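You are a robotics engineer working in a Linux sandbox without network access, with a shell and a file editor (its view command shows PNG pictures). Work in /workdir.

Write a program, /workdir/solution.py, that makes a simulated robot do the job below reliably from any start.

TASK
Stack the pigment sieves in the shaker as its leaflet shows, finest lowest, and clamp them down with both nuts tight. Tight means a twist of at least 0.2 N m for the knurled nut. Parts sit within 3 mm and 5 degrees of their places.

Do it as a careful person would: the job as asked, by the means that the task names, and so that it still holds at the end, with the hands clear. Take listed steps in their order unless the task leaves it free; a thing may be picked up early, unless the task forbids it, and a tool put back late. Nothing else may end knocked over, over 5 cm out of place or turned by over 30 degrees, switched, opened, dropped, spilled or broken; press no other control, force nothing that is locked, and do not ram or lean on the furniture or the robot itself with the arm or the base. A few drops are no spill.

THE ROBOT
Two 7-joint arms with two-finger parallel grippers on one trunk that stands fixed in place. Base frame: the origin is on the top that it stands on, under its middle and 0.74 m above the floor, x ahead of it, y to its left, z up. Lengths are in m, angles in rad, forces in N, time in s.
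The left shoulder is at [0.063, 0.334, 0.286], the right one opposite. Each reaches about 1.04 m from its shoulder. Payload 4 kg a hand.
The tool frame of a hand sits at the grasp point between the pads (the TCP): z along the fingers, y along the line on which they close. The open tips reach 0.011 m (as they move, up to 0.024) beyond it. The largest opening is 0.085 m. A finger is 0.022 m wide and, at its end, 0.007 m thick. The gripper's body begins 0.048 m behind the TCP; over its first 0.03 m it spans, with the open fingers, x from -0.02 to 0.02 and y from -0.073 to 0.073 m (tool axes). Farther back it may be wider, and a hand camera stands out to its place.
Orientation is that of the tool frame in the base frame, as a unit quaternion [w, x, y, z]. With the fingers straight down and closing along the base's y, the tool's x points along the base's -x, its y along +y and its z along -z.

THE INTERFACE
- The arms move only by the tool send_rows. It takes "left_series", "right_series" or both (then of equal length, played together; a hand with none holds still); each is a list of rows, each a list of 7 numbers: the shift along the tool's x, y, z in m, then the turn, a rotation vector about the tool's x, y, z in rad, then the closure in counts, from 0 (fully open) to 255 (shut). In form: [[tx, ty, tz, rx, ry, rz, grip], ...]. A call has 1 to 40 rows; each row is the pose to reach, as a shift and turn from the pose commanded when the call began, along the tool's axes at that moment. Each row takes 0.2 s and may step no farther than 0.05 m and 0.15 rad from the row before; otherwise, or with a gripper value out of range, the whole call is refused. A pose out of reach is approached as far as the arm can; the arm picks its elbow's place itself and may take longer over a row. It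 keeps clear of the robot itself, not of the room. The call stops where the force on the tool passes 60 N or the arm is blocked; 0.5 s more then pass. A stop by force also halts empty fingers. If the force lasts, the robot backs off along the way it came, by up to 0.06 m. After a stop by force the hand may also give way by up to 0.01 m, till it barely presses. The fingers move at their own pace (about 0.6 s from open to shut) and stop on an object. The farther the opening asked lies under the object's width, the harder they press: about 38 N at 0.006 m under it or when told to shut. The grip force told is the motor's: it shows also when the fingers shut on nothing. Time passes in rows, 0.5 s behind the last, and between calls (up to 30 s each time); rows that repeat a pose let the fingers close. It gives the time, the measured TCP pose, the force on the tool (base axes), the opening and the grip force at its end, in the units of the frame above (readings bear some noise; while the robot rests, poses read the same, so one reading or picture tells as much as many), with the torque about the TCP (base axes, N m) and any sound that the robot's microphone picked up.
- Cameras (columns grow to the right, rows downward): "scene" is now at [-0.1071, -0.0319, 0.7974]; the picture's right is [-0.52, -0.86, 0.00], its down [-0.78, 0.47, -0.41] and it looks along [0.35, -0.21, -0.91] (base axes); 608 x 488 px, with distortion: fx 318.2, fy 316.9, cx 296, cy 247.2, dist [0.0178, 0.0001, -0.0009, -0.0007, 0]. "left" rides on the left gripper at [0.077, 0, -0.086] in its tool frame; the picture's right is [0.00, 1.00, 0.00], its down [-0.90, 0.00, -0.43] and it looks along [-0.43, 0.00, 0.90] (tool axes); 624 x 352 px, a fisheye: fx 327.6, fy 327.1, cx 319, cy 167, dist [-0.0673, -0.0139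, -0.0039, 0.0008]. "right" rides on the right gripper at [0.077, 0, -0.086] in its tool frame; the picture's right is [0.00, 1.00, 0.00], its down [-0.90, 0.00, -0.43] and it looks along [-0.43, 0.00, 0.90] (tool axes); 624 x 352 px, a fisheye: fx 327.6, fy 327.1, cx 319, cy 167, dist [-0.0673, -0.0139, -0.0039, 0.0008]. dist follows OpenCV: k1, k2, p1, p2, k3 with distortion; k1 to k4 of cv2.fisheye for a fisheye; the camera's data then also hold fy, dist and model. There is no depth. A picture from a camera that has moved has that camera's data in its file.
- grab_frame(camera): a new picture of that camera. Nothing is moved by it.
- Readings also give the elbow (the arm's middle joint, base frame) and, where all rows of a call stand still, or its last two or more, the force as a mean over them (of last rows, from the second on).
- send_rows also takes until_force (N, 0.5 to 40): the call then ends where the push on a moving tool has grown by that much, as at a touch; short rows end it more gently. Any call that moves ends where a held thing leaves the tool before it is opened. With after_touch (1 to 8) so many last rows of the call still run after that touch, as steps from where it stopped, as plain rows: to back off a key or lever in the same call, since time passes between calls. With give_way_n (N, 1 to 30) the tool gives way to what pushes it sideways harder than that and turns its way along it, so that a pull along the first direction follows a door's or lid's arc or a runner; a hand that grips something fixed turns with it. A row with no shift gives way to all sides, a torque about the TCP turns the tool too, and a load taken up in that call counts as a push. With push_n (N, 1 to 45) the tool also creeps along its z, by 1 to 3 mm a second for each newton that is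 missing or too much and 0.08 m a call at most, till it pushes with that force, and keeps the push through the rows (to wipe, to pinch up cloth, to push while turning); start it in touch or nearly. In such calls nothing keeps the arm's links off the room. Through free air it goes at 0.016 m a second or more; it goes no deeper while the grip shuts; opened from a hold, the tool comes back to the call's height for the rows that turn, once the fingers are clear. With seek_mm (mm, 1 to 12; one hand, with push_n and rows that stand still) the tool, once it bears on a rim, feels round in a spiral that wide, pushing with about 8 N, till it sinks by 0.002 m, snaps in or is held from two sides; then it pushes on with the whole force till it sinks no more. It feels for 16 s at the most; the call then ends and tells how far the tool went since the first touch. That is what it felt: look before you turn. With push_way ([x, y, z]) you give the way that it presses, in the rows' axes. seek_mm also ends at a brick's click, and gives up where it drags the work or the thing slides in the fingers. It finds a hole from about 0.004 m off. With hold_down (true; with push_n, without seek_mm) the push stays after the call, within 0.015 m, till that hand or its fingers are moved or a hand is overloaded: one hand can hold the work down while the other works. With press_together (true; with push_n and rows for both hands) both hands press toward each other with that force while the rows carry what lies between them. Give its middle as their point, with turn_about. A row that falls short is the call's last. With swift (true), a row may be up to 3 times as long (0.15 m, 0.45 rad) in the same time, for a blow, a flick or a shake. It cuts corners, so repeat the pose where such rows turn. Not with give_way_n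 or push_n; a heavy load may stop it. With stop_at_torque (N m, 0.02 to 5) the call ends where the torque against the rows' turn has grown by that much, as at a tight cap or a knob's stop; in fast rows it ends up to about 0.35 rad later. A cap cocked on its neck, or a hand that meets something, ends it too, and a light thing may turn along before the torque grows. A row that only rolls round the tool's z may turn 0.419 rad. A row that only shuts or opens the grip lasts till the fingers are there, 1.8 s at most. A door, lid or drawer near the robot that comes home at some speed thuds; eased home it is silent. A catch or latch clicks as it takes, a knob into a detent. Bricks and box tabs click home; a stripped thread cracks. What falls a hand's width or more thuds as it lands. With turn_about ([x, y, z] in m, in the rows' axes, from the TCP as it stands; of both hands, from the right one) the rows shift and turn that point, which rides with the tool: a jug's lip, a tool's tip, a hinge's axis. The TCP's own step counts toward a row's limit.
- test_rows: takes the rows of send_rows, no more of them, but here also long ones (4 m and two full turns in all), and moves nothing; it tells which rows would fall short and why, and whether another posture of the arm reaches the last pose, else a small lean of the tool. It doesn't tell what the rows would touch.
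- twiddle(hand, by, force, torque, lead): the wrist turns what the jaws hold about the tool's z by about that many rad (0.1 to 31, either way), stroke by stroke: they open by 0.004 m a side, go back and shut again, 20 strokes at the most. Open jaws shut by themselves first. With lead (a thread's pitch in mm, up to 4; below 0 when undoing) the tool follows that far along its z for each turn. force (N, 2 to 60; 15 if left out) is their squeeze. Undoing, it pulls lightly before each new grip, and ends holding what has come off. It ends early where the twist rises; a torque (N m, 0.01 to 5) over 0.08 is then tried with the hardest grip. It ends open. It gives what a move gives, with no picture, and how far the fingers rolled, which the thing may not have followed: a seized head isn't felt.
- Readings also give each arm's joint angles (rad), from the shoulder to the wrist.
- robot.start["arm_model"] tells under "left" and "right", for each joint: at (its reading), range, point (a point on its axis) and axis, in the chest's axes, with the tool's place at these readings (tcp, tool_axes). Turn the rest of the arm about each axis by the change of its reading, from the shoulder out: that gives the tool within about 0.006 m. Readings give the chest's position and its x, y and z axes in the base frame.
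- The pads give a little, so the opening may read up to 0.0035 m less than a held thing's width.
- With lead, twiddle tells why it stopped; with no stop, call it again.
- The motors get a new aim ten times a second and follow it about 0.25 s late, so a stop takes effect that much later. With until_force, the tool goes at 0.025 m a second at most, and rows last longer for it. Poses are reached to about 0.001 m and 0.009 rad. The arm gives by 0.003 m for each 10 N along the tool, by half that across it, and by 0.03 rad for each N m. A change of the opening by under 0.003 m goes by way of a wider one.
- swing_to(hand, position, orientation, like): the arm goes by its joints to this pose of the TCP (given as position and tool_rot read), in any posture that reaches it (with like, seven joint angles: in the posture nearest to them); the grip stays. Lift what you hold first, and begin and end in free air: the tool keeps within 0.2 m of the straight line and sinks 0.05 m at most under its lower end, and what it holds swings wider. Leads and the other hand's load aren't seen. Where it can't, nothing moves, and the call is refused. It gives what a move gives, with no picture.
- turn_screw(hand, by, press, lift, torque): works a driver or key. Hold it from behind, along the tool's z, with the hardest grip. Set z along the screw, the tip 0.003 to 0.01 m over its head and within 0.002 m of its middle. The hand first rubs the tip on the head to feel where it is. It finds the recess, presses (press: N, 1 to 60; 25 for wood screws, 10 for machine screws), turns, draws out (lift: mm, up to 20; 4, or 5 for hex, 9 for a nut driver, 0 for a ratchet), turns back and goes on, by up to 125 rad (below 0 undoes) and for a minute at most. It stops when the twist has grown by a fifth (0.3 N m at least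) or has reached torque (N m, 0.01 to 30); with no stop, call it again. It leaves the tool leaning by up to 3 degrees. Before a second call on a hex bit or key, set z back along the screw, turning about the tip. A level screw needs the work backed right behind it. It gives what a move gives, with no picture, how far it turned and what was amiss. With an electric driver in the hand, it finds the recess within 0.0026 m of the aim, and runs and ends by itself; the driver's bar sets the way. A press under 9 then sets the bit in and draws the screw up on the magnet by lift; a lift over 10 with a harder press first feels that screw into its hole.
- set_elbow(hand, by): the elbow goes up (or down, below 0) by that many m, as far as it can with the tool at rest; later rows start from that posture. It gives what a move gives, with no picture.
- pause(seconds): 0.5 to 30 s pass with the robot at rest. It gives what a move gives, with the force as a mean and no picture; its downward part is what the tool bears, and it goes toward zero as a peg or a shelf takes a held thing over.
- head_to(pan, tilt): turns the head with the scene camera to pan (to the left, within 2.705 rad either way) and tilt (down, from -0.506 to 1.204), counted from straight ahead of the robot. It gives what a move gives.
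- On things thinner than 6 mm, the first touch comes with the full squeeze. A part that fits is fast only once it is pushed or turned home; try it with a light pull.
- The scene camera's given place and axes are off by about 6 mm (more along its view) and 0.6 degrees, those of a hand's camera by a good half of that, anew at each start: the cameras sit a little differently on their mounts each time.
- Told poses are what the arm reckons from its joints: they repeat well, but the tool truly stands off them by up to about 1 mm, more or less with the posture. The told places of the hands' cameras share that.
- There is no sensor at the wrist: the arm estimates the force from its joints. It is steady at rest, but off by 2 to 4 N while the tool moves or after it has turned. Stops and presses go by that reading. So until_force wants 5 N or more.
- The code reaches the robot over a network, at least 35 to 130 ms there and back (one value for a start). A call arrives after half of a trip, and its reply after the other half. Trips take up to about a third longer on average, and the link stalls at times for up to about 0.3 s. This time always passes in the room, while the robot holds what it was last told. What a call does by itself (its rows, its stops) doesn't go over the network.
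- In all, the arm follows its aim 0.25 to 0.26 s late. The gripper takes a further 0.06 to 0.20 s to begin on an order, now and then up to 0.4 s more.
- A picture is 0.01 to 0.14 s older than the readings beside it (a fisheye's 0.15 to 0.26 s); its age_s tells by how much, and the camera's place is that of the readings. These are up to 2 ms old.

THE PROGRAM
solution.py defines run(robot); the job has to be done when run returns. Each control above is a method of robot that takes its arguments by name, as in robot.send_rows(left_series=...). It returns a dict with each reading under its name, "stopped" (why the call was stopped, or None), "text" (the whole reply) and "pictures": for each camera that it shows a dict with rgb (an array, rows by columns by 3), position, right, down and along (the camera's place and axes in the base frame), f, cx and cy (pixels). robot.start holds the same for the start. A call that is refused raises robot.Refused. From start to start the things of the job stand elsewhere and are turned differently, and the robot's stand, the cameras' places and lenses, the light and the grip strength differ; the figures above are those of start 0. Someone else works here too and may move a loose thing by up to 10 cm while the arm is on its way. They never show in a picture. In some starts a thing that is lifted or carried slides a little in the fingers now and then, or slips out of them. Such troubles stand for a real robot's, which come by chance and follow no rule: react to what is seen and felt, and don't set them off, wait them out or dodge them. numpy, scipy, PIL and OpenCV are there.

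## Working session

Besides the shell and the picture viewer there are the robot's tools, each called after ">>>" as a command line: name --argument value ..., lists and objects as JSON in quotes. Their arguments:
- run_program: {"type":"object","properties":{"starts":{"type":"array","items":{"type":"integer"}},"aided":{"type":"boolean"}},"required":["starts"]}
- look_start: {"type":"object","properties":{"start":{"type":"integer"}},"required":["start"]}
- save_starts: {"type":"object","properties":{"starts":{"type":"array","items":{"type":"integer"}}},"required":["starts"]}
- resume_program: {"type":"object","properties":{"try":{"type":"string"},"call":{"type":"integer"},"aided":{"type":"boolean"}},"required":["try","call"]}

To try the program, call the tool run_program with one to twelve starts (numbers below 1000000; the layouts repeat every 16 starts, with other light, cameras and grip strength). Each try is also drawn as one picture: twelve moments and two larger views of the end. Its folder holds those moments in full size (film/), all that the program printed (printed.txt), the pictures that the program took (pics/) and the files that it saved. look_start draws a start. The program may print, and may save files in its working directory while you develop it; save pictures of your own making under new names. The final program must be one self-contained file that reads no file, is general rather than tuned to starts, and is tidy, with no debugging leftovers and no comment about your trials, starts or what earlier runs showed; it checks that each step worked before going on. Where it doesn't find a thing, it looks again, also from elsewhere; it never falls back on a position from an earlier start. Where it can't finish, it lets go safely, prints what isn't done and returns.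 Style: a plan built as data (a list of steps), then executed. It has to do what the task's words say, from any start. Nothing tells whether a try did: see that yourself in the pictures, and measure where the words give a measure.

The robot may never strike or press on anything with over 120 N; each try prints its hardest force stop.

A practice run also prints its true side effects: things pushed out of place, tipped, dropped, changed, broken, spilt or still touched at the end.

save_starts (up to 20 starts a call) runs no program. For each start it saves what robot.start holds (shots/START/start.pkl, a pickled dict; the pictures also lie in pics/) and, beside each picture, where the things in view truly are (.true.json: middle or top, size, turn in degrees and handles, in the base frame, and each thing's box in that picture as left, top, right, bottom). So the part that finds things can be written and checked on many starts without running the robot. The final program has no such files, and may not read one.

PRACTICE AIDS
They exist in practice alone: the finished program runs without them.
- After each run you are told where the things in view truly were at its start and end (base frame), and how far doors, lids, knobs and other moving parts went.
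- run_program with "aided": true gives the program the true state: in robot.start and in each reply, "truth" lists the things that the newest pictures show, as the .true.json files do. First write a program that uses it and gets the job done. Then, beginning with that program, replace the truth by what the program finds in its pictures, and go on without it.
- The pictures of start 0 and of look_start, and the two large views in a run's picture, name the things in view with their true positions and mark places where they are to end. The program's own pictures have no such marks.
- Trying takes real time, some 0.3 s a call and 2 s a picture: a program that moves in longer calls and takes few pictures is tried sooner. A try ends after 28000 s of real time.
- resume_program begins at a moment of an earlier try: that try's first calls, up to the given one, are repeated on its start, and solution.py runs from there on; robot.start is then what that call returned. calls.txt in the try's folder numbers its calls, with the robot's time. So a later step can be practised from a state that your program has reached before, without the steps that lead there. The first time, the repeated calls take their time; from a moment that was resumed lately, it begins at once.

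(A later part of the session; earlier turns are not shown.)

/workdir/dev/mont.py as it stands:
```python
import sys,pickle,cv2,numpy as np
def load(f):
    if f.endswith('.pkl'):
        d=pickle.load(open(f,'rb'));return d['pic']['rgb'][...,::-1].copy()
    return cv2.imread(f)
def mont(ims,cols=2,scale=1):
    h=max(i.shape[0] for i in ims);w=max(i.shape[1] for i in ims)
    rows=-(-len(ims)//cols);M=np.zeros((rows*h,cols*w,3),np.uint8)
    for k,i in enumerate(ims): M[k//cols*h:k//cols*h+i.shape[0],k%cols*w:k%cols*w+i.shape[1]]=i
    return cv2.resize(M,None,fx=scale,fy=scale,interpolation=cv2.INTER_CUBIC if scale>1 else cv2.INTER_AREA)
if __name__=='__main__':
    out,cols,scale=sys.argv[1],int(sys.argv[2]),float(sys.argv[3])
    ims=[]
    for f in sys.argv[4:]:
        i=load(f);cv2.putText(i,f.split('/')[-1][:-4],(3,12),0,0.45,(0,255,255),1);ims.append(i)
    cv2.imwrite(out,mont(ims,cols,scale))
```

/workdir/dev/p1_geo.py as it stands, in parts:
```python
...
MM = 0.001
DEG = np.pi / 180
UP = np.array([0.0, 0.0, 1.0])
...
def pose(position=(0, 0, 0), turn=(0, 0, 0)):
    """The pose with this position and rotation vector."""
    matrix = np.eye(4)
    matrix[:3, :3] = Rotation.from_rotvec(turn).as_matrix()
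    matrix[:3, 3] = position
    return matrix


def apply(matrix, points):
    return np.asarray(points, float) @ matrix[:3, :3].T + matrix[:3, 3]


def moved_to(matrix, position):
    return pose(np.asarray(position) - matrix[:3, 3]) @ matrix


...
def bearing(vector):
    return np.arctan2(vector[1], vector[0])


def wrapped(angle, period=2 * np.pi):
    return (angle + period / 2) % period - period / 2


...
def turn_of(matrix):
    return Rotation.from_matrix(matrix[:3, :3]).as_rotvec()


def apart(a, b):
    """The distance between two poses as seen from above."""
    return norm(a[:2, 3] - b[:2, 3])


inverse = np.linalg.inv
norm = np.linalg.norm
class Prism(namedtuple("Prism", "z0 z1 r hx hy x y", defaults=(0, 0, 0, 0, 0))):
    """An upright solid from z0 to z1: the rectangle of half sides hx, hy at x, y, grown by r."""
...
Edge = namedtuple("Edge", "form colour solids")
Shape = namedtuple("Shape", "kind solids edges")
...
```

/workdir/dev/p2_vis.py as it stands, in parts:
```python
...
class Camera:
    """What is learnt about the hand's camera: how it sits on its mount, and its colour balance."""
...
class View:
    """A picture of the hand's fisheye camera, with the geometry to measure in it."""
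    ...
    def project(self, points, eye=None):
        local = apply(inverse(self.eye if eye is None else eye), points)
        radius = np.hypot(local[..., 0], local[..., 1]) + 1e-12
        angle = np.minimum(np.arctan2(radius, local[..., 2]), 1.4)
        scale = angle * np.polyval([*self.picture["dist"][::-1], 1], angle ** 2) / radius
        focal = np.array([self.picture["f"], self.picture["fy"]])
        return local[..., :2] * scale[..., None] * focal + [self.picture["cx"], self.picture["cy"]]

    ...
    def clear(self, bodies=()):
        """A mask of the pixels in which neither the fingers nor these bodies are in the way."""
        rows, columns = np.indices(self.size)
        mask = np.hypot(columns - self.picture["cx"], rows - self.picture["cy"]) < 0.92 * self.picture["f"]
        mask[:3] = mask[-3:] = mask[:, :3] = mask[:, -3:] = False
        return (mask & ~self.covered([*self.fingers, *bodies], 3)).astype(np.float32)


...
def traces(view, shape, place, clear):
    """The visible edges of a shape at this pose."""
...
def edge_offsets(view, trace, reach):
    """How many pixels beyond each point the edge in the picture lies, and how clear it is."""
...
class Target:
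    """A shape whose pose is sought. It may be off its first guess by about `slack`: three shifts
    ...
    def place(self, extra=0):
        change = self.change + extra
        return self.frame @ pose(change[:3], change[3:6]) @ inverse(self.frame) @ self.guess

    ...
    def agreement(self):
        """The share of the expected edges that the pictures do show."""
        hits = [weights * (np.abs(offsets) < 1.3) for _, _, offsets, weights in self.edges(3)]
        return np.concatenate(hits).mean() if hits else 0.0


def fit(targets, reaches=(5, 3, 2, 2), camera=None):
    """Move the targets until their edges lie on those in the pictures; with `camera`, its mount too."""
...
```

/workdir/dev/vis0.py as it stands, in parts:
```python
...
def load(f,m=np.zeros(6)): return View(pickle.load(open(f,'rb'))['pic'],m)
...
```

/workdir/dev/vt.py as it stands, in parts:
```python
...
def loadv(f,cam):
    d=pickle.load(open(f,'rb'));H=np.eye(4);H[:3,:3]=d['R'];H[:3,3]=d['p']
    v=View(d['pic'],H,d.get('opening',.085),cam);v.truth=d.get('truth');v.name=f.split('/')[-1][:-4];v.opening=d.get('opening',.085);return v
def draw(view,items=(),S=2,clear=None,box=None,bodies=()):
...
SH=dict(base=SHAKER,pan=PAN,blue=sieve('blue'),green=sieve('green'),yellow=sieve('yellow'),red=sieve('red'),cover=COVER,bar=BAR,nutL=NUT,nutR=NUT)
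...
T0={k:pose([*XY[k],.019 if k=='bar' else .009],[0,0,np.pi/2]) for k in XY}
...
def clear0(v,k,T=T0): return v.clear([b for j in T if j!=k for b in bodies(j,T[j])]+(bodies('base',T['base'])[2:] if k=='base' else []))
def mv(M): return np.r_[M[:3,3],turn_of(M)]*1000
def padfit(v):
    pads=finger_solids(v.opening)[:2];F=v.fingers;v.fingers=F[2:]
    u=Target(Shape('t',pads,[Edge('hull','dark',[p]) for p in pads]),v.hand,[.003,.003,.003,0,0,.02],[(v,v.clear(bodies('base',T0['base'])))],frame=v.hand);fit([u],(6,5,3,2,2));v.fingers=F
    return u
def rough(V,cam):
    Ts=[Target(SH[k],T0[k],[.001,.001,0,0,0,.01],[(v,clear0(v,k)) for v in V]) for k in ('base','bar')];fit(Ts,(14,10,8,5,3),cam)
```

```bash
cd /workdir/dev && cat > p3_arm.py <<'E'


# ---------------------------------------------------------------------------------- moving

class Trouble(Exception):
    """A step did not go as it should."""


class Dropped(Trouble):
    """The part has left the fingers."""


FLIP = np.diag([-1.0, 1.0, -1.0, 1.0])
WIDE = 0.085                # the fingers fully open
CRUISE_Z = 0.225            # at this height the empty hand clears everything on the table
WRIST = 0.3095              # from the wrist's middle to the TCP


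def pointing_down(position, yaw, lean=(0, 0, 0)):
    """The tool's pose with its camera on the side opposite to `yaw`, leaning by a rotation vector."""
    return pose(position, lean) @ pose(turn=yaw * UP) @ FLIP


class Arm:
    """One arm, moved along straight lines between tool poses."""

    def __init__(self, robot, side):
        self.robot, self.side = robot, side
        self.shoulder = np.add(robot.start["chest position"], robot.start["arm_model"][side]["point"][1])
        self.camera = Camera()
        self.holding = False
        self.read(robot.start)
        self.aim = self.pose
        self.closure = self.counts(self.opening)

    @staticmethod
    def counts(opening):
        return float(np.interp(opening, [0, 0.018, 0.035, 0.052, 0.069, WIDE], [255, 200, 150, 100, 50, 0]))

    def read(self, reply):
        w, x, y, z = reply[self.side + "_tool_rot"]
        self.pose = pose(reply[self.side + "_position"], Rotation.from_quat([x, y, z, w]).as_rotvec())
        self.opening = reply[self.side + "_opening"]
        if self.holding and self.opening < 1.5 * MM:
            self.holding, self.aim = False, self.pose
            raise Dropped("it slipped out of the fingers")
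        return reply

    def coordinates(self, tool):
        """Position, lean and yaw of a pose; the yaw is counted as the wrist can turn to it."""
        axis = np.cross(-UP, tool[:3, 2])
        lean = axis / max(norm(axis), 1e-9) * np.arctan2(norm(axis), -tool[2, 2])
        yaw = turn_of(pose(turn=-lean) @ tool @ FLIP)[2]
        return np.r_[tool[:3, 3], lean, self.easy_yaw(tool) + wrapped(yaw - self.easy_yaw(tool))]

    def easy_yaw(self, tool):
        """The yaw at which the last joint is in the middle of its range."""
        return np.pi + bearing(tool[:3, 3] - self.shoulder)

    def strain(self, tool):
        return abs(self.coordinates(tool)[6] - self.easy_yaw(tool))

    def reaches(self, tool):
        span = norm(apply(tool, [0, 0, -WRIST]) - self.shoulder)
        return 0.253 < span < 0.70 and self.strain(tool) < 140 * DEG

    def between(self, start, end, stride, eased=False):
        """Poses from start to end, no more than `stride` (and 4 rad for each m of it) apart."""
        a, b = self.coordinates(start), self.coordinates(end)
        length = max(norm((b - a)[:3]), (norm((b - a)[3:6]) + abs((b - a)[6])) / 4)
        count = max(1, int(np.ceil(length / stride * (np.pi / 2 if eased else 1))))
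        shares = np.arange(1, count + 1) / count
        if eased:
            shares = (1 - np.cos(np.pi * shares)) / 2
        return [pointing_down(c[:3], c[6], c[3:6]) for c in a + shares[:, None] * (b - a)]

    def send(self, poses, **options):
        """Go through these poses. True if the last was reached, False if the arm was stopped."""
        for first in range(0, len(poses), 40):
            chunk = poses[first:first + 40]
            steps = [inverse(self.aim) @ tool for tool in chunk]
            rows = [[*step[:3, 3].tolist(), *turn_of(step).tolist(), self.closure] for step in steps]
            reply = self.read(self.robot.send_rows(**{self.side + "_series": rows}, **options))
            self.aim = chunk[-1]
            miss = inverse(self.aim) @ self.pose
            if reply["stopped"] or "push_n" in options:
                self.aim = self.pose
                return False
            if norm(miss[:3, 3]) > 6 * MM or norm(turn_of(miss)) > 2.5 * DEG:
                self.aim = self.pose
                raise Trouble("the arm fell short of its pose")
        return True

    def move(self, *way):
        """Go through free air along these poses."""
        stride = 0.03 if self.holding else 0.036
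        poses = [tool for start, end in zip((self.aim, *way), way) for tool in self.between(start, end, stride, True)]
        if not self.send(poses):
            raise Trouble("the arm was stopped on its way")

    def look(self):
        self.read(self.robot.pause(seconds=0.6))
        picture = self.robot.grab_frame(camera=self.side)["pictures"][self.side]
        return View(picture, self.pose, min(self.opening, WIDE), self.camera)
E
cat > wrap.py <<'E'


# ================= development wrapper (not part of the program) =================
import pickle as _pk, traceback as _tb
def LOG(*a):
    with np.printoptions(precision=2,suppress=True,linewidth=250): print(*a,file=open('log.txt','a'))
class _Spy:
    def __init__(s,r): s.r=r;s.start=r.start;s.Refused=r.Refused;s.n=0;s.last=r.start;s.truth=r.start.get('truth');s.seen={}
    def __getattr__(s,name):
        def call(**kw):
            rep=getattr(s.r,name)(**kw);s.n+=1
            if name=='grab_frame':
                l=s.last;q=l['right_tool_rot'];s.truth=rep.get('truth')
                _pk.dump(dict(pic=rep['pictures'][kw['camera']],p=np.array(l['right_position']),R=Rotation.from_quat([*q[1:],q[0]]).as_matrix(),truth=s.truth,opening=l['right_opening']),open(f'{s.n:03d}.pkl','wb'))
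                ch=[]
                for t in s.truth or []:
                    if 'tilt' not in t: continue
                    k=(t['name'],*t['centre'],t['tilt'],t['yaw'])
                    if k not in s.seen and s.seen: ch.append(f"{t['name'].split()[-1]}{[round(1000*x) for x in t['centre']]}y{t['yaw']:.0f}t{t['tilt']}".replace(' ',''))
                for t in s.truth or []:
                    if 'tilt' in t: s.seen[(t['name'],*t['centre'],t['tilt'],t['yaw'])]=1
                LOG(f'#{s.n} PIC',*ch)
            elif name=='test_rows': LOG(f'#{s.n} test',rep['text'][:300])
            else:
                s.last=rep;h='left' if 'left_series' in kw else 'right'
                o={k:(len(v) if k.endswith('series') else v) for k,v in kw.items() if k not in('hand','position','orientation','like')}
                f=lambda k,m=1,d=1:str([round(x*m,d) for x in rep[h+k]]).replace(' ','')
                LOG(f"#{s.n} t={rep['time_s']} {name[:5]} {list(o.values())} p={f('_position',1000)} F={f('_contact_force')} op={rep[h+'_opening']*1000:.1f} q={f('_joint angles',1,2)}",rep.get('fingers rolled',''),(rep['stopped'] or '')[:110])
            return rep
        return call
_run=run
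def run(robot):
    global SPY
    SPY=_Spy(robot)
    try: _run(SPY)
    except Exception: LOG(_tb.format_exc());raise
E
cat > x1.py <<'E'
def run(robot):
    a=Arm(robot,'right');l=Arm(robot,'left')
    l.move(moved_to(l.pose,[.42,.25,.36]))
    T=pointing_down([.36,-.33,.30],np.pi);x,y,z,w=Rotation.from_matrix(T[:3,:3]).as_quat()
    r=a.read(robot.swing_to(hand='right',position=T[:3,3].tolist(),orientation=[w,x,y,z],like=[0,0,0,1.9,0,1.2,0]));a.aim=T
    LOG(r['text'])
    def go(p,y):
        T=pointing_down(p,y*DEG);a.move(T);e=(a.pose[:3,3]-p)*1000
        v=a.look();LOG('ERR',e,(a.pose[:3,3]-p)*1000,turn_of(a.pose@inverse(T))*1000)
    a.look()
    for p,y in [((.33,-.18,.225),180),((.33,-.48,.225),180),((.31,-.43,.225),90),((.31,-.27,.225),90),((.31,-.39,.225),270),((.31,-.23,.225),270),((.35,-.2,.225),225),((.35,-.46,.225),135),((.41,-.46,.225),180),((.41,-.46,.08),180),((.41,-.45,.08),90),((.41,-.36,.08),270),((.41,-.21,.08),270),((.41,-.2,.08),180),((.41,-.2,.08),90)]:
        go(np.array(p),y)
    p=np.array([.41,-.2,.08])
    for d in ([1,0,0],[0,1,0],[-.5,0,0],[0,-.5,0],[0,0,-10],[2,2,0],[0,0,-10]):
        p=p+np.array(d)*MM;a.move(pointing_down(p,90*DEG));e=(a.pose[:3,3]-p)*1000;a.read(robot.pause(seconds=.6));LOG('SMALL',d,e,(a.pose[:3,3]-p)*1000)
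E
cat p1_geo.py p2_vis.py p3_arm.py x1.py wrap.py > ../solution.py
```

```text
(no output)
```

>>> run_program --starts '[19,27,39,43,4,60]'

```text
start 19: the program ran to its end; ended at 101 s after 63 calls; force stops 0; side effects: none; picture: runs/012_start19/film.png
truly, at the start (base frame, m): catch pan middle [0.206, -0.085, 0.026], turned 90.0 degrees; test sieve middle [0.321, -0.575, 0.026], turned 112.0 degrees; test sieve middle [0.261, -0.19, 0.026], turned 77.0 degrees; test sieve middle [0.241, -0.475, 0.026], turned 103.0 degrees; test sieve middle [0.336, -0.09, 0.026], turned 68.0 degrees; sieve cover middle [0.201, -0.575, 0.026], turned 90.0 degrees; clamp bar middle [0.416, -0.33, 0.023], turned 90.0 degrees; knurled nut middle [0.391, -0.474, 0.017], turned -90.0 degrees; knurled nut middle [0.391, -0.186, 0.017], turned -90.0 degrees; painting t-shirt middle [0.312, -0.774, 0.038], its own corners (two of the hem, then the upper outer ends) [[0.32, -0.854, 0.006], [0.308, -0.782, 0.005], [0.41, -0.725, 0.005], [0.236, -0.829, 0.005]], the middle of its top edge [0.336, -0.687, 0.012], 20% lying open; basket middle [0.321, -0.778, 0.035], turned 0.0 degrees; sieve board middle [0.301, -0.33, 0.01], turned 90.0 degrees; sieve shaker base middle [0.271, -0.33, 0.094], turned 90.0 degrees; empty paint tube middle [0.211, 0.098, 0.045], turned 90.0 degrees; brass nozzle middle [0.211, 0.158, 0.029], turned 90.0 degrees
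truly, at the end (base frame, m): catch pan middle [0.206, -0.085, 0.026], turned 90.0 degrees; test sieve middle [0.321, -0.575, 0.026], turned 112.0 degrees; test sieve middle [0.261, -0.19, 0.026], turned 77.0 degrees; test sieve middle [0.241, -0.475, 0.026], turned 103.0 degrees; test sieve middle [0.336, -0.09, 0.026], turned 68.0 degrees; sieve cover middle [0.201, -0.575, 0.026], turned 90.0 degrees; clamp bar middle [0.416, -0.33, 0.023], turned 90.0 degrees; knurled nut middle [0.391, -0.474, 0.017], turned -90.0 degrees; knurled nut middle [0.391, -0.186, 0.017], turned -90.0 degrees; sieve board middle [0.301, -0.33, 0.01], turned 90.0 degrees; sieve shaker base middle [0.271, -0.33, 0.094], turned 90.0 degrees; empty paint tube middle [0.211, 0.098, 0.045], turned 90.0 degrees; brass nozzle middle [0.211, 0.158, 0.029], turned 90.0 degrees; yoke middle [0.116, 0.122, 0.016], turned 90.0 degrees

start 27: the program ran to its end; ended at 99 s after 63 calls; force stops 0; side effects: none; picture: runs/012_start27/film.png
truly, at the start (base frame, m): catch pan middle [0.206, -0.085, 0.026], turned 90.0 degrees; test sieve middle [0.321, -0.575, 0.026], turned 112.0 degrees; test sieve middle [0.261, -0.19, 0.026], turned 77.0 degrees; test sieve middle [0.241, -0.475, 0.026], turned 103.0 degrees; test sieve middle [0.336, -0.09, 0.026], turned 68.0 degrees; sieve cover middle [0.201, -0.575, 0.026], turned 90.0 degrees; clamp bar middle [0.416, -0.33, 0.023], turned 90.0 degrees; knurled nut middle [0.391, -0.474, 0.017], turned -90.0 degrees; knurled nut middle [0.391, -0.186, 0.017], turned -90.0 degrees; sieve shaker base middle [0.271, -0.33, 0.094], turned 90.0 degrees; sieve board middle [0.301, -0.33, 0.01], turned 90.0 degrees; painting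 t-shirt middle [0.312, -0.774, 0.038], its own corners (two of the hem, then the upper outer ends) [[0.32, -0.854, 0.006], [0.309, -0.782, 0.005], [0.41, -0.725, 0.005], [0.236, -0.829, 0.005]], the middle of its top edge [0.336, -0.686, 0.012], 20% lying open; basket middle [0.321, -0.778, 0.035], turned 0.0 degrees; empty paint tube middle [0.211, 0.098, 0.045], turned 90.0 degrees
truly, at the end (base frame, m): catch pan middle [0.206, -0.085, 0.026], turned 90.0 degrees; test sieve middle [0.321, -0.575, 0.026], turned 112.0 degrees; test sieve middle [0.261, -0.19, 0.026], turned 77.0 degrees; test sieve middle [0.241, -0.475, 0.026], turned 103.0 degrees; test sieve middle [0.336, -0.09, 0.026], turned 68.0 degrees; sieve cover middle [0.201, -0.575, 0.026], turned 90.0 degrees; clamp bar middle [0.416, -0.33, 0.023], turned 90.0 degrees; knurled nut middle [0.391, -0.474, 0.017], turned -90.0 degrees; knurled nut middle [0.391, -0.186, 0.017], turned -90.0 degrees; sieve board middle [0.301, -0.33, 0.01], turned 90.0 degrees; sieve shaker base middle [0.271, -0.33, 0.094], turned 90.0 degrees; empty paint tube middle [0.211, 0.098, 0.045], turned 90.0 degrees; brass nozzle middle [0.211, 0.158, 0.029], turned 90.0 degrees; yoke middle [0.116, 0.122, 0.016], turned 90.0 degrees

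start 39: the program ran to its end; ended at 104 s after 63 calls; force stops 0; side effects: none; picture: runs/012_start39/film.png
truly, at the start (base frame, m): catch pan middle [0.206, -0.085, 0.026], turned 90.0 degrees; test sieve middle [0.321, -0.575, 0.026], turned 112.0 degrees; test sieve middle [0.261, -0.19, 0.026], turned 77.0 degrees; test sieve middle [0.241, -0.475, 0.026], turned 103.0 degrees; test sieve middle [0.336, -0.09, 0.026], turned 68.0 degrees; sieve cover middle [0.201, -0.575, 0.026], turned 90.0 degrees; clamp bar middle [0.416, -0.33, 0.023], turned 90.0 degrees; knurled nut middle [0.391, -0.474, 0.017], turned -90.0 degrees; knurled nut middle [0.391, -0.186, 0.017], turned -90.0 degrees; painting t-shirt middle [0.312, -0.774, 0.038], its own corners (two of the hem, then the upper outer ends) [[0.32, -0.854, 0.006], [0.309, -0.782, 0.005], [0.41, -0.725, 0.005], [0.236, -0.829, 0.005]], the middle of its top edge [0.336, -0.686, 0.012], 20% lying open; basket middle [0.321, -0.778, 0.035], turned 0.0 degrees; sieve board middle [0.301, -0.33, 0.01], turned 90.0 degrees; sieve shaker base middle [0.271, -0.33, 0.094], turned 90.0 degrees; empty paint tube middle [0.211, 0.098, 0.045], turned 90.0 degrees
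truly, at the end (base frame, m): catch pan middle [0.206, -0.085, 0.026], turned 90.0 degrees; test sieve middle [0.321, -0.575, 0.026], turned 112.0 degrees; test sieve middle [0.261, -0.19, 0.026], turned 77.0 degrees; test sieve middle [0.241, -0.475, 0.026], turned 103.0 degrees; test sieve middle [0.336, -0.09, 0.026], turned 68.0 degrees; sieve cover middle [0.201, -0.575, 0.026], turned 90.0 degrees; clamp bar middle [0.416, -0.33, 0.023], turned 90.0 degrees; knurled nut middle [0.391, -0.474, 0.017], turned -90.0 degrees; knurled nut middle [0.391, -0.186, 0.017], turned -90.0 degrees; sieve board middle [0.301, -0.33, 0.01], turned 90.0 degrees; sieve shaker base middle [0.271, -0.33, 0.094], turned 90.0 degrees; empty paint tube middle [0.211, 0.098, 0.045], turned 90.0 degrees; brass nozzle middle [0.211, 0.158, 0.029], turned 90.0 degrees; yoke middle [0.116, 0.122, 0.016], turned 90.0 degrees

start 43: the program ran to its end; ended at 100 s after 63 calls; force stops 0; side effects: none; picture: runs/012_start43/film.png
truly, at the start (base frame, m): catch pan middle [0.206, -0.085, 0.026], turned 90.0 degrees; test sieve middle [0.321, -0.575, 0.026], turned 112.0 degrees; test sieve middle [0.261, -0.19, 0.026], turned 77.0 degrees; test sieve middle [0.241, -0.475, 0.026], turned 103.0 degrees; test sieve middle [0.336, -0.09, 0.026], turned 68.0 degrees; sieve cover middle [0.201, -0.575, 0.026], turned 90.0 degrees; clamp bar middle [0.416, -0.33, 0.023], turned 90.0 degrees; knurled nut middle [0.391, -0.474, 0.017], turned -90.0 degrees; knurled nut middle [0.391, -0.186, 0.017], turned -90.0 degrees; painting t-shirt middle [0.312, -0.774, 0.038], its own corners (two of the hem, then the upper outer ends) [[0.32, -0.854, 0.006], [0.309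, -0.782, 0.005], [0.41, -0.725, 0.005], [0.236, -0.829, 0.005]], the middle of its top edge [0.336, -0.686, 0.012], 20% lying open; basket middle [0.321, -0.778, 0.035], turned 0.0 degrees; sieve board middle [0.301, -0.33, 0.01], turned 90.0 degrees; sieve shaker base middle [0.271, -0.33, 0.094], turned 90.0 degrees; empty paint tube middle [0.211, 0.098, 0.045], turned 90.0 degrees
truly, at the end (base frame, m): catch pan middle [0.206, -0.085, 0.026], turned 90.0 degrees; test sieve middle [0.321, -0.575, 0.026], turned 112.0 degrees; test sieve middle [0.261, -0.19, 0.026], turned 77.0 degrees; test sieve middle [0.241, -0.475, 0.026], turned 103.0 degrees; test sieve middle [0.336, -0.09, 0.026], turned 68.0 degrees; sieve cover middle [0.201, -0.575, 0.026], turned 90.0 degrees; clamp bar middle [0.416, -0.33, 0.023], turned 90.0 degrees; knurled nut middle [0.391, -0.474, 0.017], turned -90.0 degrees; knurled nut middle [0.391, -0.186, 0.017], turned -90.0 degrees; sieve board middle [0.301, -0.33, 0.01], turned 90.0 degrees; sieve shaker base middle [0.271, -0.33, 0.094], turned 90.0 degrees; empty paint tube middle [0.211, 0.098, 0.045], turned 90.0 degrees; brass nozzle middle [0.211, 0.158, 0.029], turned 90.0 degrees; yoke middle [0.116, 0.122, 0.016], turned 90.0 degrees

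start 4: the program ran to its end; ended at 102 s after 63 calls; force stops 0; side effects: none; picture: runs/012_start4/film.png
truly, at the start (base frame, m): catch pan middle [0.206, -0.085, 0.026], turned 90.0 degrees; test sieve middle [0.321, -0.575, 0.026], turned 112.0 degrees; test sieve middle [0.261, -0.19, 0.026], turned 77.0 degrees; test sieve middle [0.241, -0.475, 0.026], turned 103.0 degrees; test sieve middle [0.336, -0.09, 0.026], turned 68.0 degrees; sieve cover middle [0.201, -0.575, 0.026], turned 90.0 degrees; clamp bar middle [0.416, -0.33, 0.023], turned 90.0 degrees; knurled nut middle [0.391, -0.474, 0.017], turned -90.0 degrees; knurled nut middle [0.391, -0.186, 0.017], turned -90.0 degrees; painting t-shirt middle [0.312, -0.774, 0.038], its own corners (two of the hem, then the upper outer ends) [[0.32, -0.854, 0.006], [0.308, -0.782, 0.005], [0.41, -0.725, 0.005], [0.236, -0.829, 0.005]], the middle of its top edge [0.336, -0.687, 0.012], 20% lying open; basket middle [0.321, -0.778, 0.035], turned 0.0 degrees; sieve board middle [0.301, -0.33, 0.01], turned 90.0 degrees; sieve shaker base middle [0.271, -0.33, 0.094], turned 90.0 degrees; empty paint tube middle [0.211, 0.098, 0.045], turned 90.0 degrees; brass nozzle middle [0.211, 0.158, 0.029], turned 90.0 degrees
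truly, at the end (base frame, m): catch pan middle [0.206, -0.085, 0.026], turned 90.0 degrees; test sieve middle [0.321, -0.575, 0.026], turned 112.0 degrees; test sieve middle [0.261, -0.19, 0.026], turned 77.0 degrees; test sieve middle [0.241, -0.475, 0.026], turned 103.0 degrees; test sieve middle [0.336, -0.09, 0.026], turned 68.0 degrees; sieve cover middle [0.201, -0.575, 0.026], turned 90.0 degrees; clamp bar middle [0.416, -0.33, 0.023], turned 90.0 degrees; knurled nut middle [0.391, -0.474, 0.017], turned -90.0 degrees; knurled nut middle [0.391, -0.186, 0.017], turned -90.0 degrees; sieve board middle [0.301, -0.33, 0.01], turned 90.0 degrees; sieve shaker base middle [0.271, -0.33, 0.094], turned 90.0 degrees; empty paint tube middle [0.211, 0.098, 0.045], turned 90.0 degrees; brass nozzle middle [0.211, 0.158, 0.029], turned 90.0 degrees; yoke middle [0.116, 0.122, 0.016], turned 90.0 degrees

start 60: the program ran to its end; ended at 99 s after 63 calls; force stops 0; side effects: none; picture: runs/012_start60/film.png
truly, at the start (base frame, m): catch pan middle [0.206, -0.085, 0.026], turned 90.0 degrees; test sieve middle [0.321, -0.575, 0.026], turned 112.0 degrees; test sieve middle [0.261, -0.19, 0.026], turned 77.0 degrees; test sieve middle [0.241, -0.475, 0.026], turned 103.0 degrees; test sieve middle [0.336, -0.09, 0.026], turned 68.0 degrees; sieve cover middle [0.201, -0.575, 0.026], turned 90.0 degrees; clamp bar middle [0.416, -0.33, 0.023], turned 90.0 degrees; knurled nut middle [0.391, -0.474, 0.017], turned -90.0 degrees; knurled nut middle [0.391, -0.186, 0.017], turned -90.0 degrees; sieve shaker base middle [0.271, -0.33, 0.094], turned 90.0 degrees; sieve board middle [0.301, -0.33, 0.01], turned 90.0 degrees; painting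 t-shirt middle [0.312, -0.774, 0.038], its own corners (two of the hem, then the upper outer ends) [[0.32, -0.854, 0.006], [0.308, -0.782, 0.005], [0.41, -0.725, 0.005], [0.236, -0.829, 0.005]], the middle of its top edge [0.336, -0.687, 0.012], 20% lying open; basket middle [0.321, -0.778, 0.035], turned 0.0 degrees; empty paint tube middle [0.211, 0.098, 0.045], turned 90.0 degrees; brass nozzle middle [0.211, 0.158, 0.029], turned 90.0 degrees
truly, at the end (base frame, m): catch pan middle [0.206, -0.085, 0.026], turned 90.0 degrees; test sieve middle [0.321, -0.575, 0.026], turned 112.0 degrees; test sieve middle [0.261, -0.19, 0.026], turned 77.0 degrees; test sieve middle [0.241, -0.475, 0.026], turned 103.0 degrees; test sieve middle [0.336, -0.09, 0.026], turned 68.0 degrees; sieve cover middle [0.201, -0.575, 0.026], turned 90.0 degrees; clamp bar middle [0.416, -0.33, 0.023], turned 90.0 degrees; knurled nut middle [0.391, -0.474, 0.017], turned -90.0 degrees; knurled nut middle [0.391, -0.186, 0.017], turned -90.0 degrees; sieve board middle [0.301, -0.33, 0.01], turned 90.0 degrees; sieve shaker base middle [0.271, -0.33, 0.094], turned 90.0 degrees; empty paint tube middle [0.211, 0.098, 0.045], turned 90.0 degrees; brass nozzle middle [0.211, 0.158, 0.029], turned 90.0 degrees; yoke middle [0.116, 0.122, 0.016], turned 90.0 degrees
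```

```bash
cd /workdir; grep -E "ERR|SMALL" runs/012_start60/log.txt; grep -E "SMALL" runs/012_start4/log.txt; grep -v -E "ERR|SMALL|PIC|pause" runs/012_start60/log.txt | cut -c1-160 | head -32
```

```text
ERR [-0.5  0.3  0.1] [-0.3 -0.1  0.4] [ 0. -2.  4.]
ERR [ 0.  -0.6  0. ] [ 0.  -0.2  0.1] [ 0. -2.  2.]
ERR [-0.1  0.3 -0.1] [-0.1  0.2 -0.1] [-1.41  1.41  5.66]
ERR [-0.1  0.3 -0.5] [-0.1  0.3 -0.4] [-1.41  1.41  5.66]
ERR [-0.1 -0.3 -0.2] [-0.1 -0.2 -0.1] [-1.41 -1.41  0.  ]
ERR [-0.2  0.4  0.4] [-0.1  0.   0.5] [-1.41 -1.41  0.  ]
ERR [ 0.1 -0.4 -0.3] [ 0.  -0.5 -0.1] [2.93 3.38 4.95]
ERR [-0.1 -0.1 -0.2] [-0.1  0.2 -0.2] [-0.    0.   -0.49]
ERR [-0.4  0.1  0.3] [-0.4  0.1  0.3] [ 2.  4. -4.]
ERR [-0.2 -0.1 -0.5] [-0.2  0.  -0.1] [ 2.  4. -4.]
ERR [-0.1  0.   0.4] [0.2 0.  0.4] [4.24 1.41 2.83]
ERR [-0.3 -0.5  0.1] [-0.4 -0.5  0.1] [-2.83  0.   -2.83]
ERR [ 0.1  0.2 -0.2] [ 0.1  0.1 -0.2] [-2.83  0.   -2.83]
ERR [ 0.1  0.1 -0.5] [ 0.2  0.1 -0.4] [-4.  2.  4.]
ERR [0.5 0.4 0. ] [ 0.4  0.3 -0.1] [ 1.41 -4.24 -2.83]
SMALL [1, 0, 0] [-0.6  0.3 -0.1] [-0.6  0.3 -0.1]
SMALL [0, 1, 0] [ 0.2 -0.1 -0.2] [ 0.1 -0.2 -0.2]
SMALL [-0.5, 0, 0] [ 0.6 -0.2 -0.2] [ 0.6 -0.2 -0.2]
SMALL [0, -0.5, 0] [ 0.  -0.4 -0.2] [ 0.1 -0.3 -0.1]
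SMALL [0, 0, -10] [-0.5  0.4  0. ] [-0.5  0.5  0.4]
SMALL [2, 2, 0] [-0.2  0.1  0.6] [-0.3  0.1  0.6]
SMALL [0, 0, -10] [-0.4 -0.4  0.1] [-0.3 -0.3  0.3]
SMALL [1, 0, 0] [-0.3 -0.2  0.2] [-0.4 -0.2  0.2]
SMALL [0, 1, 0] [ 0.2 -0.3  0.2] [ 0.2 -0.4  0.2]
SMALL [-0.5, 0, 0] [ 0.7 -0.3  0.2] [ 0.7 -0.4  0.2]
SMALL [0, -0.5, 0] [0.7 0.1 0.2] [0.7 0.1 0.2]
SMALL [0, 0, -10] [-0.7 -0.5 -0.3] [-0.4 -0.4  0. ]
SMALL [2, 2, 0] [ 0.1  0.  -0.1] [-0.1 -0.1 -0.1]
SMALL [0, 0, -10] [-0.6 -0.2 -0.3] [-0.6  0.2 -0.1]
#1 t=3.0 send_ [12] p=[419.5,250.3,359.7] F=[-1.0,0.5,-0.5] op=85.1 q=[0.27,0.13,0.07,1.55,-0.01,1.46,2.94]  
#2 t=10.9 swing [] p=[359.7,-329.9,300.2] F=[-0.1,-5.2,3.4] op=85.1 q=[0.12,-0.0,0.13,1.89,0.0,1.25,0.01]  
time_s: 10.9
left_position: [0.4195, 0.2498, 0.3596]
left_tool_rot: [0.0, 0.0, 1.0, 0.0]
left_contact_force: [-1.0, 0.7, -1.2]
left_torque: [-0.19, 0.0, 0.0]
left_opening: 0.0851
left_gripper_force: 0.1
left_joint angles: [0.276, 0.131, 0.07, 1.548, -0.009, 1.463, 2.936]
left_elbow: [0.1149, 0.3201, 0.703]
right_position: [0.3597, -0.3299, 0.3002]
right_tool_rot: [0.0, 1.0, 0.002, 0.001]
right_contact_force: [-0.1, -5.2, 3.4]
right_torque: [0.86, 0.16, 0.21]
right_opening: 0.0851
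right_gripper_force: 0.0
right_joint angles: [0.124, -0.003, 0.129, 1.888, 0.0, 1.255, 0.009]
right_elbow: [0.0599, -0.3349, 0.707]
chest position: [-0.0001, 0.0001, 0.2857]
chest axes: [[1.0, 0.0, 0.0], [0.0, 1.0, 0.0], [0.0, 0.0, 1.0]]
head pan, tilt: [-0.539, 1.035]
#5 t=14.4 send_ [8] p=[329.5,-179.7,225.1] F=[-0.4,-4.8,3.4] op=85.1 q=[0.4,0.11,-0.12,2.03,0.02,1.0,-0.52]  
#8 t=19.1 send_ [14] p=[330.0,-480.6,225.0] F=[-0.4,-4.1,2.8] op=85.1 q=[-0.2,0.1,0.35,2.05,-0.04,1.0,0.57]  
#11 t=24.5 send_ [18] p=[309.9,-429.7,224.9] F=[-1.4,-4.3,2.8] op=85.1 q=[-0.05,0.01,0.34,2.15,0.0,0.99,-1.18]  
#14 t=27.7 send_ [7] p=[309.9,-269.7,224.5] F=[-0.1,-2.9,1.5] op=85.1 q=[0.24,-0.01,0.0,2.16,0.0,0.99,-1.8]  
#17 t=36.5 send_ [35] p=[309.9,-390.3,224.8] F=[-1.2,-3.7,3.2] op=85.1 q=[0.07,-0.02,0.31,2.17,0.01,0.99,1.8]  
#20 t=39.9 send_ [7] p=[309.8,-229.6,225.4] F=[-1.8,-3.9,5.2] op=85.1 q=[0.36,0.02,-0.02,2.13,0.0,0.99,1.19]  
#23 t=43.6 send_ [9] p=[350.1,-200.4,224.7] F=[-0.5,-1.4,2.7] op=85.1 q=[0.41,0.13,-0.0,2.01,-0.0,1.01,0.38]  
#26 t=49.0 send_ [18] p=[349.9,-460.1,224.8] F=[0.6,-4.2,1.3] op=85.1 q=[0.06,0.13,0.54,2.03,-0.08,1.01,-0.26]  
#29 t=52.6 send_ [9] p=[409.6,-459.9,225.3] F=[-1.8,-2.1,2.0] op=85.1 q=[-0.04,0.25,0.4,1.86,-0.11,1.05,0.48]  
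#32 t=55.9 send_ [7] p=[409.8,-460.1,79.5] F=[0.7,-5.8,1.3] op=85.1 q=[-0.14,0.52,0.3,2.07,-0.26,0.59,0.62]  
```

```bash
cd /workdir/dev && cat > t3.py <<'E'
from vt import *
sl=[.005,.005,0,0,0,.03]
REF={}
for s in (4,19,27,39,43,60):
  cam=Camera();V=[loadv(f,cam) for f in sorted(glob.glob(f'../runs/012_start{s}/*.pkl'))];rough(V[:7],cam);print(s)
  for v in V: v.opening=.085
  C={(v.name,k):clear0(v,k) for v in V for k in SH}
  def ba(ks,idx):
    Ts=[Target(SH[k],T0[k],sl,[(V[i],C[V[i].name,k]) for i in idx]) for k in ks]
    fit(Ts,(4,3,2,2),cam);return Ts
  ks=['base','bar','nutL','nutR','cover']
  Ts=ba(ks,range(16));M=cam.mount.copy();REF[s]=M
  print('  ',*[f'{k}{t.change[:2]*1000} {t.change[6]:.1f} {t.agreement():.2f};' for k,t in zip(ks,Ts)])
  P=[padfit(v) for v in V];C_=np.array([np.r_[u.change[[0,1,2,5]]*1000,u.change[6],u.agreement()] for u in P]);print('   pads',np.median(C_,0),C_.std(0))
  for kk,idx in ((['base','bar'],range(16)),(['nutL','nutR'],range(16)),(['base'],[0,1,2,3,6]),(['base','bar'],[0,1,2,3,6]),(ks,[0,1,2,3,6]),(ks,range(7))):
    Ts=ba(kk,idx);print('  ',kk,len(idx),mv(cam.mount@inverse(M)))
pickle.dump(REF,open('ref.pkl','wb'))
E
time python t3.py
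```

```text
4
   base[-0.09 -0.38] -0.2 1.00; bar[-0.23 -0.43] -0.3 0.96; nutL[ 0.07 -0.54] -0.4 0.98; nutR[-0.17 -0.24] -0.5 0.99; cover[ 0.53 -0.13] 0.3 0.97;
   pads [ 0.47  0.06  0.21  0.64 -0.03  0.67] [0.51 0.07 0.24 7.46 0.07 0.04]
   ['base', 'bar'] 16 [ 0.    0.04 -0.07 -0.12  0.21  0.05]
   ['nutL', 'nutR'] 16 [-0.15 -0.05 -0.14  0.61 -0.07 -0.77]
   ['base'] 5 [ 0.78 -1.2   0.33 -3.69 -2.28 -0.05]
   ['base', 'bar'] 5 [ 0.55 -0.68 -0.46 -2.79 -1.35 -0.21]
   ['base', 'bar', 'nutL', 'nutR', 'cover'] 5 [ 0.63 -0.55 -0.2  -1.74 -1.71 -0.28]
   ['base', 'bar', 'nutL', 'nutR', 'cover'] 7 [ 0.55 -0.11 -0.01 -0.47 -1.68 -0.57]
19
   base[ 0.43 -0.34] -0.2 0.99; bar[ 0.26 -0.46] -0.3 0.97; nutL[ 0.72 -0.39] -0.4 0.93; nutR[ 0.1  -0.56] -0.5 0.94; cover[ 0.73 -0.03] 0.4 0.96;
   pads [ 0.67  0.07  0.23  1.1  -0.02  0.68] [0.35 0.08 0.28 5.43 0.12 0.04]
   ['base', 'bar'] 16 [ 0.    0.04 -0.01  0.09  0.13  0.07]
   ['nutL', 'nutR'] 16 [-0.07 -0.01 -0.12  0.89 -0.31 -0.71]
   ['base'] 5 [ 0.57 -0.56 -0.09 -0.93 -1.5  -0.29]
   ['base', 'bar'] 5 [ 0.44 -0.35 -0.79 -0.98 -1.15 -0.32]
   ['base', 'bar', 'nutL', 'nutR', 'cover'] 5 [ 0.46 -0.31 -0.89 -0.67 -1.17 -0.2 ]
   ['base', 'bar', 'nutL', 'nutR', 'cover'] 7 [ 0.41  0.18 -0.46  0.81 -1.21 -0.95]
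27
   base[ 0.44 -0.38] -0.1 1.00; bar[ 0.33 -0.22] -0.2 0.97; nutL[ 0.5  -0.04] -0.3 0.99; nutR[ 0.38 -0.53] -0.4 1.00; cover[ 0.71 -0.77] 0.4 0.96;
   pads [ 0.71  0.06 -0.01 -0.33 -0.03  0.69] [0.52 0.18 0.45 7.57 0.11 0.04]
   ['base', 'bar'] 16 [ 0.   -0.02  0.1  -0.06  0.18  0.16]
   ['nutL', 'nutR'] 16 [-0.06  0.07 -0.22  0.83 -0.7  -1.32]
   ['base'] 5 [ 0.2  -0.32 -0.16 -0.54 -0.34  0.82]
   ['base', 'bar'] 5 [ 0.32 -0.38 -1.01 -1.24 -0.99  0.93]
   ['base', 'bar', 'nutL', 'nutR', 'cover'] 5 [ 0.34 -0.13 -0.83  0.06 -1.08  0.98]
   ['base', 'bar', 'nutL', 'nutR', 'cover'] 7 [ 0.15  0.02 -0.65  0.5  -0.5   0.74]
39
   base[-0.02  0.06] -0.3 0.99; bar[-0.05 -0.1 ] -0.4 0.96; nutL[ 0.35 -0.03] -0.6 0.99; nutR[-0.18 -0.13] -0.7 0.98; cover[0.11 0.13] 0.6 0.97;
   pads [ 0.75  0.04 -0.43  1.61 -0.02  0.67] [0.55 0.09 0.25 9.74 0.02 0.05]
   ['base', 'bar'] 16 [-0.02  0.09 -0.06  0.18  0.25  0.05]
   ['nutL', 'nutR'] 16 [-0.01 -0.07  0.11  0.43 -0.52 -0.25]
   ['base'] 5 [ 0.52  0.04  0.62  0.38 -2.22  0.75]
   ['base', 'bar'] 5 [ 0.05  0.24 -0.08  0.51 -0.12  0.53]
   ['base', 'bar', 'nutL', 'nutR', 'cover'] 5 [ 0.2   0.04 -0.01  0.01 -0.69  0.43]
   ['base', 'bar', 'nutL', 'nutR', 'cover'] 7 [ 0.09  0.12 -0.13  0.35 -0.51  0.07]
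43
   base[-0.57  0.12] -0.3 1.00; bar[-0.77  0.09] -0.4 0.96; nutL[-0.54 -0.09] -0.5 0.97; nutR[-0.56  0.28] -0.6 0.96; cover[0.4  0.54] 0.3 0.96;
   pads [ 0.38  0.08 -0.37 -0.78 -0.01  0.67] [0.62 0.08 0.22 9.46 0.02 0.05]
   ['base', 'bar'] 16 [ 0.03  0.05  0.05  0.17 -0.06 -0.11]
   ['nutL', 'nutR'] 16 [-0.18 -0.1  -0.27  0.33  0.7   0.52]
   ['base'] 5 [ 0.5   0.1   0.59  1.13 -2.17 -0.51]
   ['base', 'bar'] 5 [ 0.12 -0.22 -0.62 -1.5  -0.51 -0.61]
   ['base', 'bar', 'nutL', 'nutR', 'cover'] 5 [ 0.05 -0.09 -0.35 -0.57 -0.29 -0.41]
   ['base', 'bar', 'nutL', 'nutR', 'cover'] 7 [ 0.02  0.29 -0.16  0.76 -0.18 -0.37]
60
   base[-0.22  0.21] -0.2 1.00; bar[-0.42  0.18] -0.3 0.97; nutL[-0.1  -0.03] -0.4 0.99; nutR[-0.29  0.19] -0.5 0.99; cover[0.45 0.5 ] 0.3 0.97;
   pads [ 0.44  0.13  0.24  0.79 -0.05  0.69] [0.55 0.21 0.52 9.67 0.06 0.05]
   ['base', 'bar'] 16 [ 0.04  0.06  0.03  0.02 -0.19 -0.17]
   ['nutL', 'nutR'] 16 [-0.18 -0.07 -0.2   0.5   0.81  0.12]
   ['base'] 5 [ 0.43 -0.86  0.23 -2.71 -1.8   0.26]
   ['base', 'bar'] 5 [ 0.07 -0.29 -0.52 -1.33 -0.26  0.14]
   ['base', 'bar', 'nutL', 'nutR', 'cover'] 5 [-0.07 -0.23 -0.4  -0.82  0.31  0.36]
   ['base', 'bar', 'nutL', 'nutR', 'cover'] 7 [-0.1   0.03 -0.22  0.09  0.2  -0.09]
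real	0m14.939s
user	0m19.165s
sys	0m0.329s
```

```bash
cd /workdir/dev && cat > t7.py <<'E'
from vt import *
REF=pickle.load(open('ref.pkl','rb'));ims=[]
for s in (60,):
  cam=Camera();V=[loadv(f,cam) for f in sorted(glob.glob(f'../runs/012_start{s}/*.pkl'))];cam.mount=REF[s]
  for i,v in enumerate(V):
    v.opening=.085;u=padfit(v);print(v.name,u.change[[0,1,2,5]]*1000)
    if i in(0,3,5,10):
      for b in((120,205,230,315),(410,205,520,315)): ims.append(draw(v,[(u.shape,u.place(),u.sights[0][1])],S=3,box=b))
cv2.imwrite('../v/a.png',mont(ims,4))
E
python t7.py
```

```text
004 [ 0.51  0.01  0.31 -1.24]
007 [ 0.43  0.02  0.07 -2.52]
010 [ 0.49  0.05  0.17 -2.5 ]
013 [0.52 0.15 0.29 1.93]
016 [0.49 0.07 0.27 0.17]
019 [0.27 0.15 0.25 1.59]
022 [0.32 0.13 0.29 1.48]
025 [ 0.11  0.16  0.23 -3.46]
028 [  0.28  -0.66  -1.64 -25.75]
031 [0.45 0.4  1.1  8.31]
034 [ -1.08   0.1    0.12 -21.43]
037 [0.53 0.15 0.21 2.68]
040 [0.45 0.14 0.25 1.37]
043 [0.48 0.13 0.17 0.32]
046 [-1.34  0.04  0.14 16.91]
049 [0.18 0.13 0.48 1.26]
```

View /workdir/v/a.png

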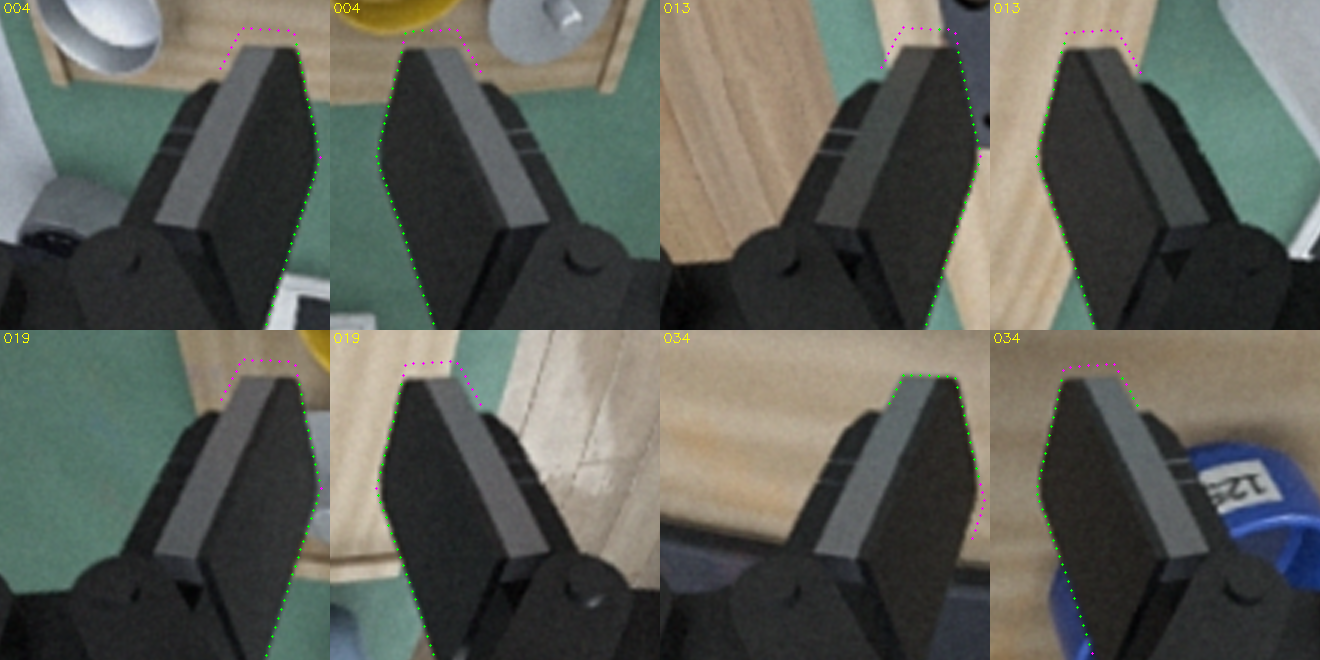

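```bash
cd /workdir/dev && cat > t7.py <<'E'
from vt import *
REF=pickle.load(open('ref.pkl','rb'))
for s in REF:
  cam=Camera();V=[loadv(f,cam) for f in sorted(glob.glob(f'../runs/012_start{s}/*.pkl'))];cam.mount=REF[s]
  g=np.array([.0095,-.0105,.0425,.0495,.0112]) # front x, back x, inner y, outer y, tip z
  for it in range(3):
    pads=[Prism(g[4]-.038,g[4],hx=(g[0]-g[1])/2,x=(g[0]+g[1])/2,hy=(g[3]-g[2])/2,y=sd*(g[2]+g[3])/2) for sd in(-1,1)]
    sh=Shape('p',pads,[Edge('hull','dark',[p]) for p in pads]);A=[];b=[]
    for v in V:
        F=v.fingers;v.fingers=F[2:];cl=v.clear();v.fingers=F
        for t in traces(v,sh,v.hand,cl):
            o,w=edge_offsets(v,t,3);P=t.points;z=0*o
            J=lambda d:((v.project(apply(v.hand,P+d*1e-4))-t.pixels)*t.normals).sum(1)*10
            fx=(P[:,0]-g[1])/(g[0]-g[1]);fy=(abs(P[:,1])-g[2])/(g[3]-g[2]);sy=np.sign(P[:,1])
            A.append(np.c_[J(np.c_[fx,z,z]),J(np.c_[1-fx,z,z]),J(np.c_[z,sy*(1-fy),z]),J(np.c_[z,sy*fy,z]),J(UP),J(np.array([0,1,0]))][w>.8]);b.append(o[w>.8]+.25)
    A=np.vstack(A);b=np.concatenate(b);w=np.ones(len(b))
    for _ in range(5):
        x=np.linalg.lstsq(np.vstack([A*w[:,None],[0,0,100,0,0,0]]),np.r_[b*w,0],rcond=None)[0];r=b-A@x;w=1/np.sqrt(1+(r/.5)**2)
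    g+=x[:5]/1000
  print(s,g*1000,x[5].round(2),len(b),np.median(abs(r)).round(2),r.std().round(2))
E
python t7.py
```

```text
4 [  8.73 -10.69  42.5   50.8   10.69] 0.06 1509 0.13 0.57
19 [  8.96 -10.52  42.5   50.84  10.76] 0.03 1515 0.18 0.58
27 [  9.06 -10.47  42.51  50.77  10.53] 0.07 1499 0.14 0.54
39 [  8.96 -10.39  42.5   50.72  10.06] 0.01 1462 0.18 0.72
43 [  8.56 -10.78  42.5   50.8   10.16] 0.08 1568 0.15 0.64
60 [  8.61 -10.74  42.5   50.8   10.75] 0.12 1485 0.15 0.55
```

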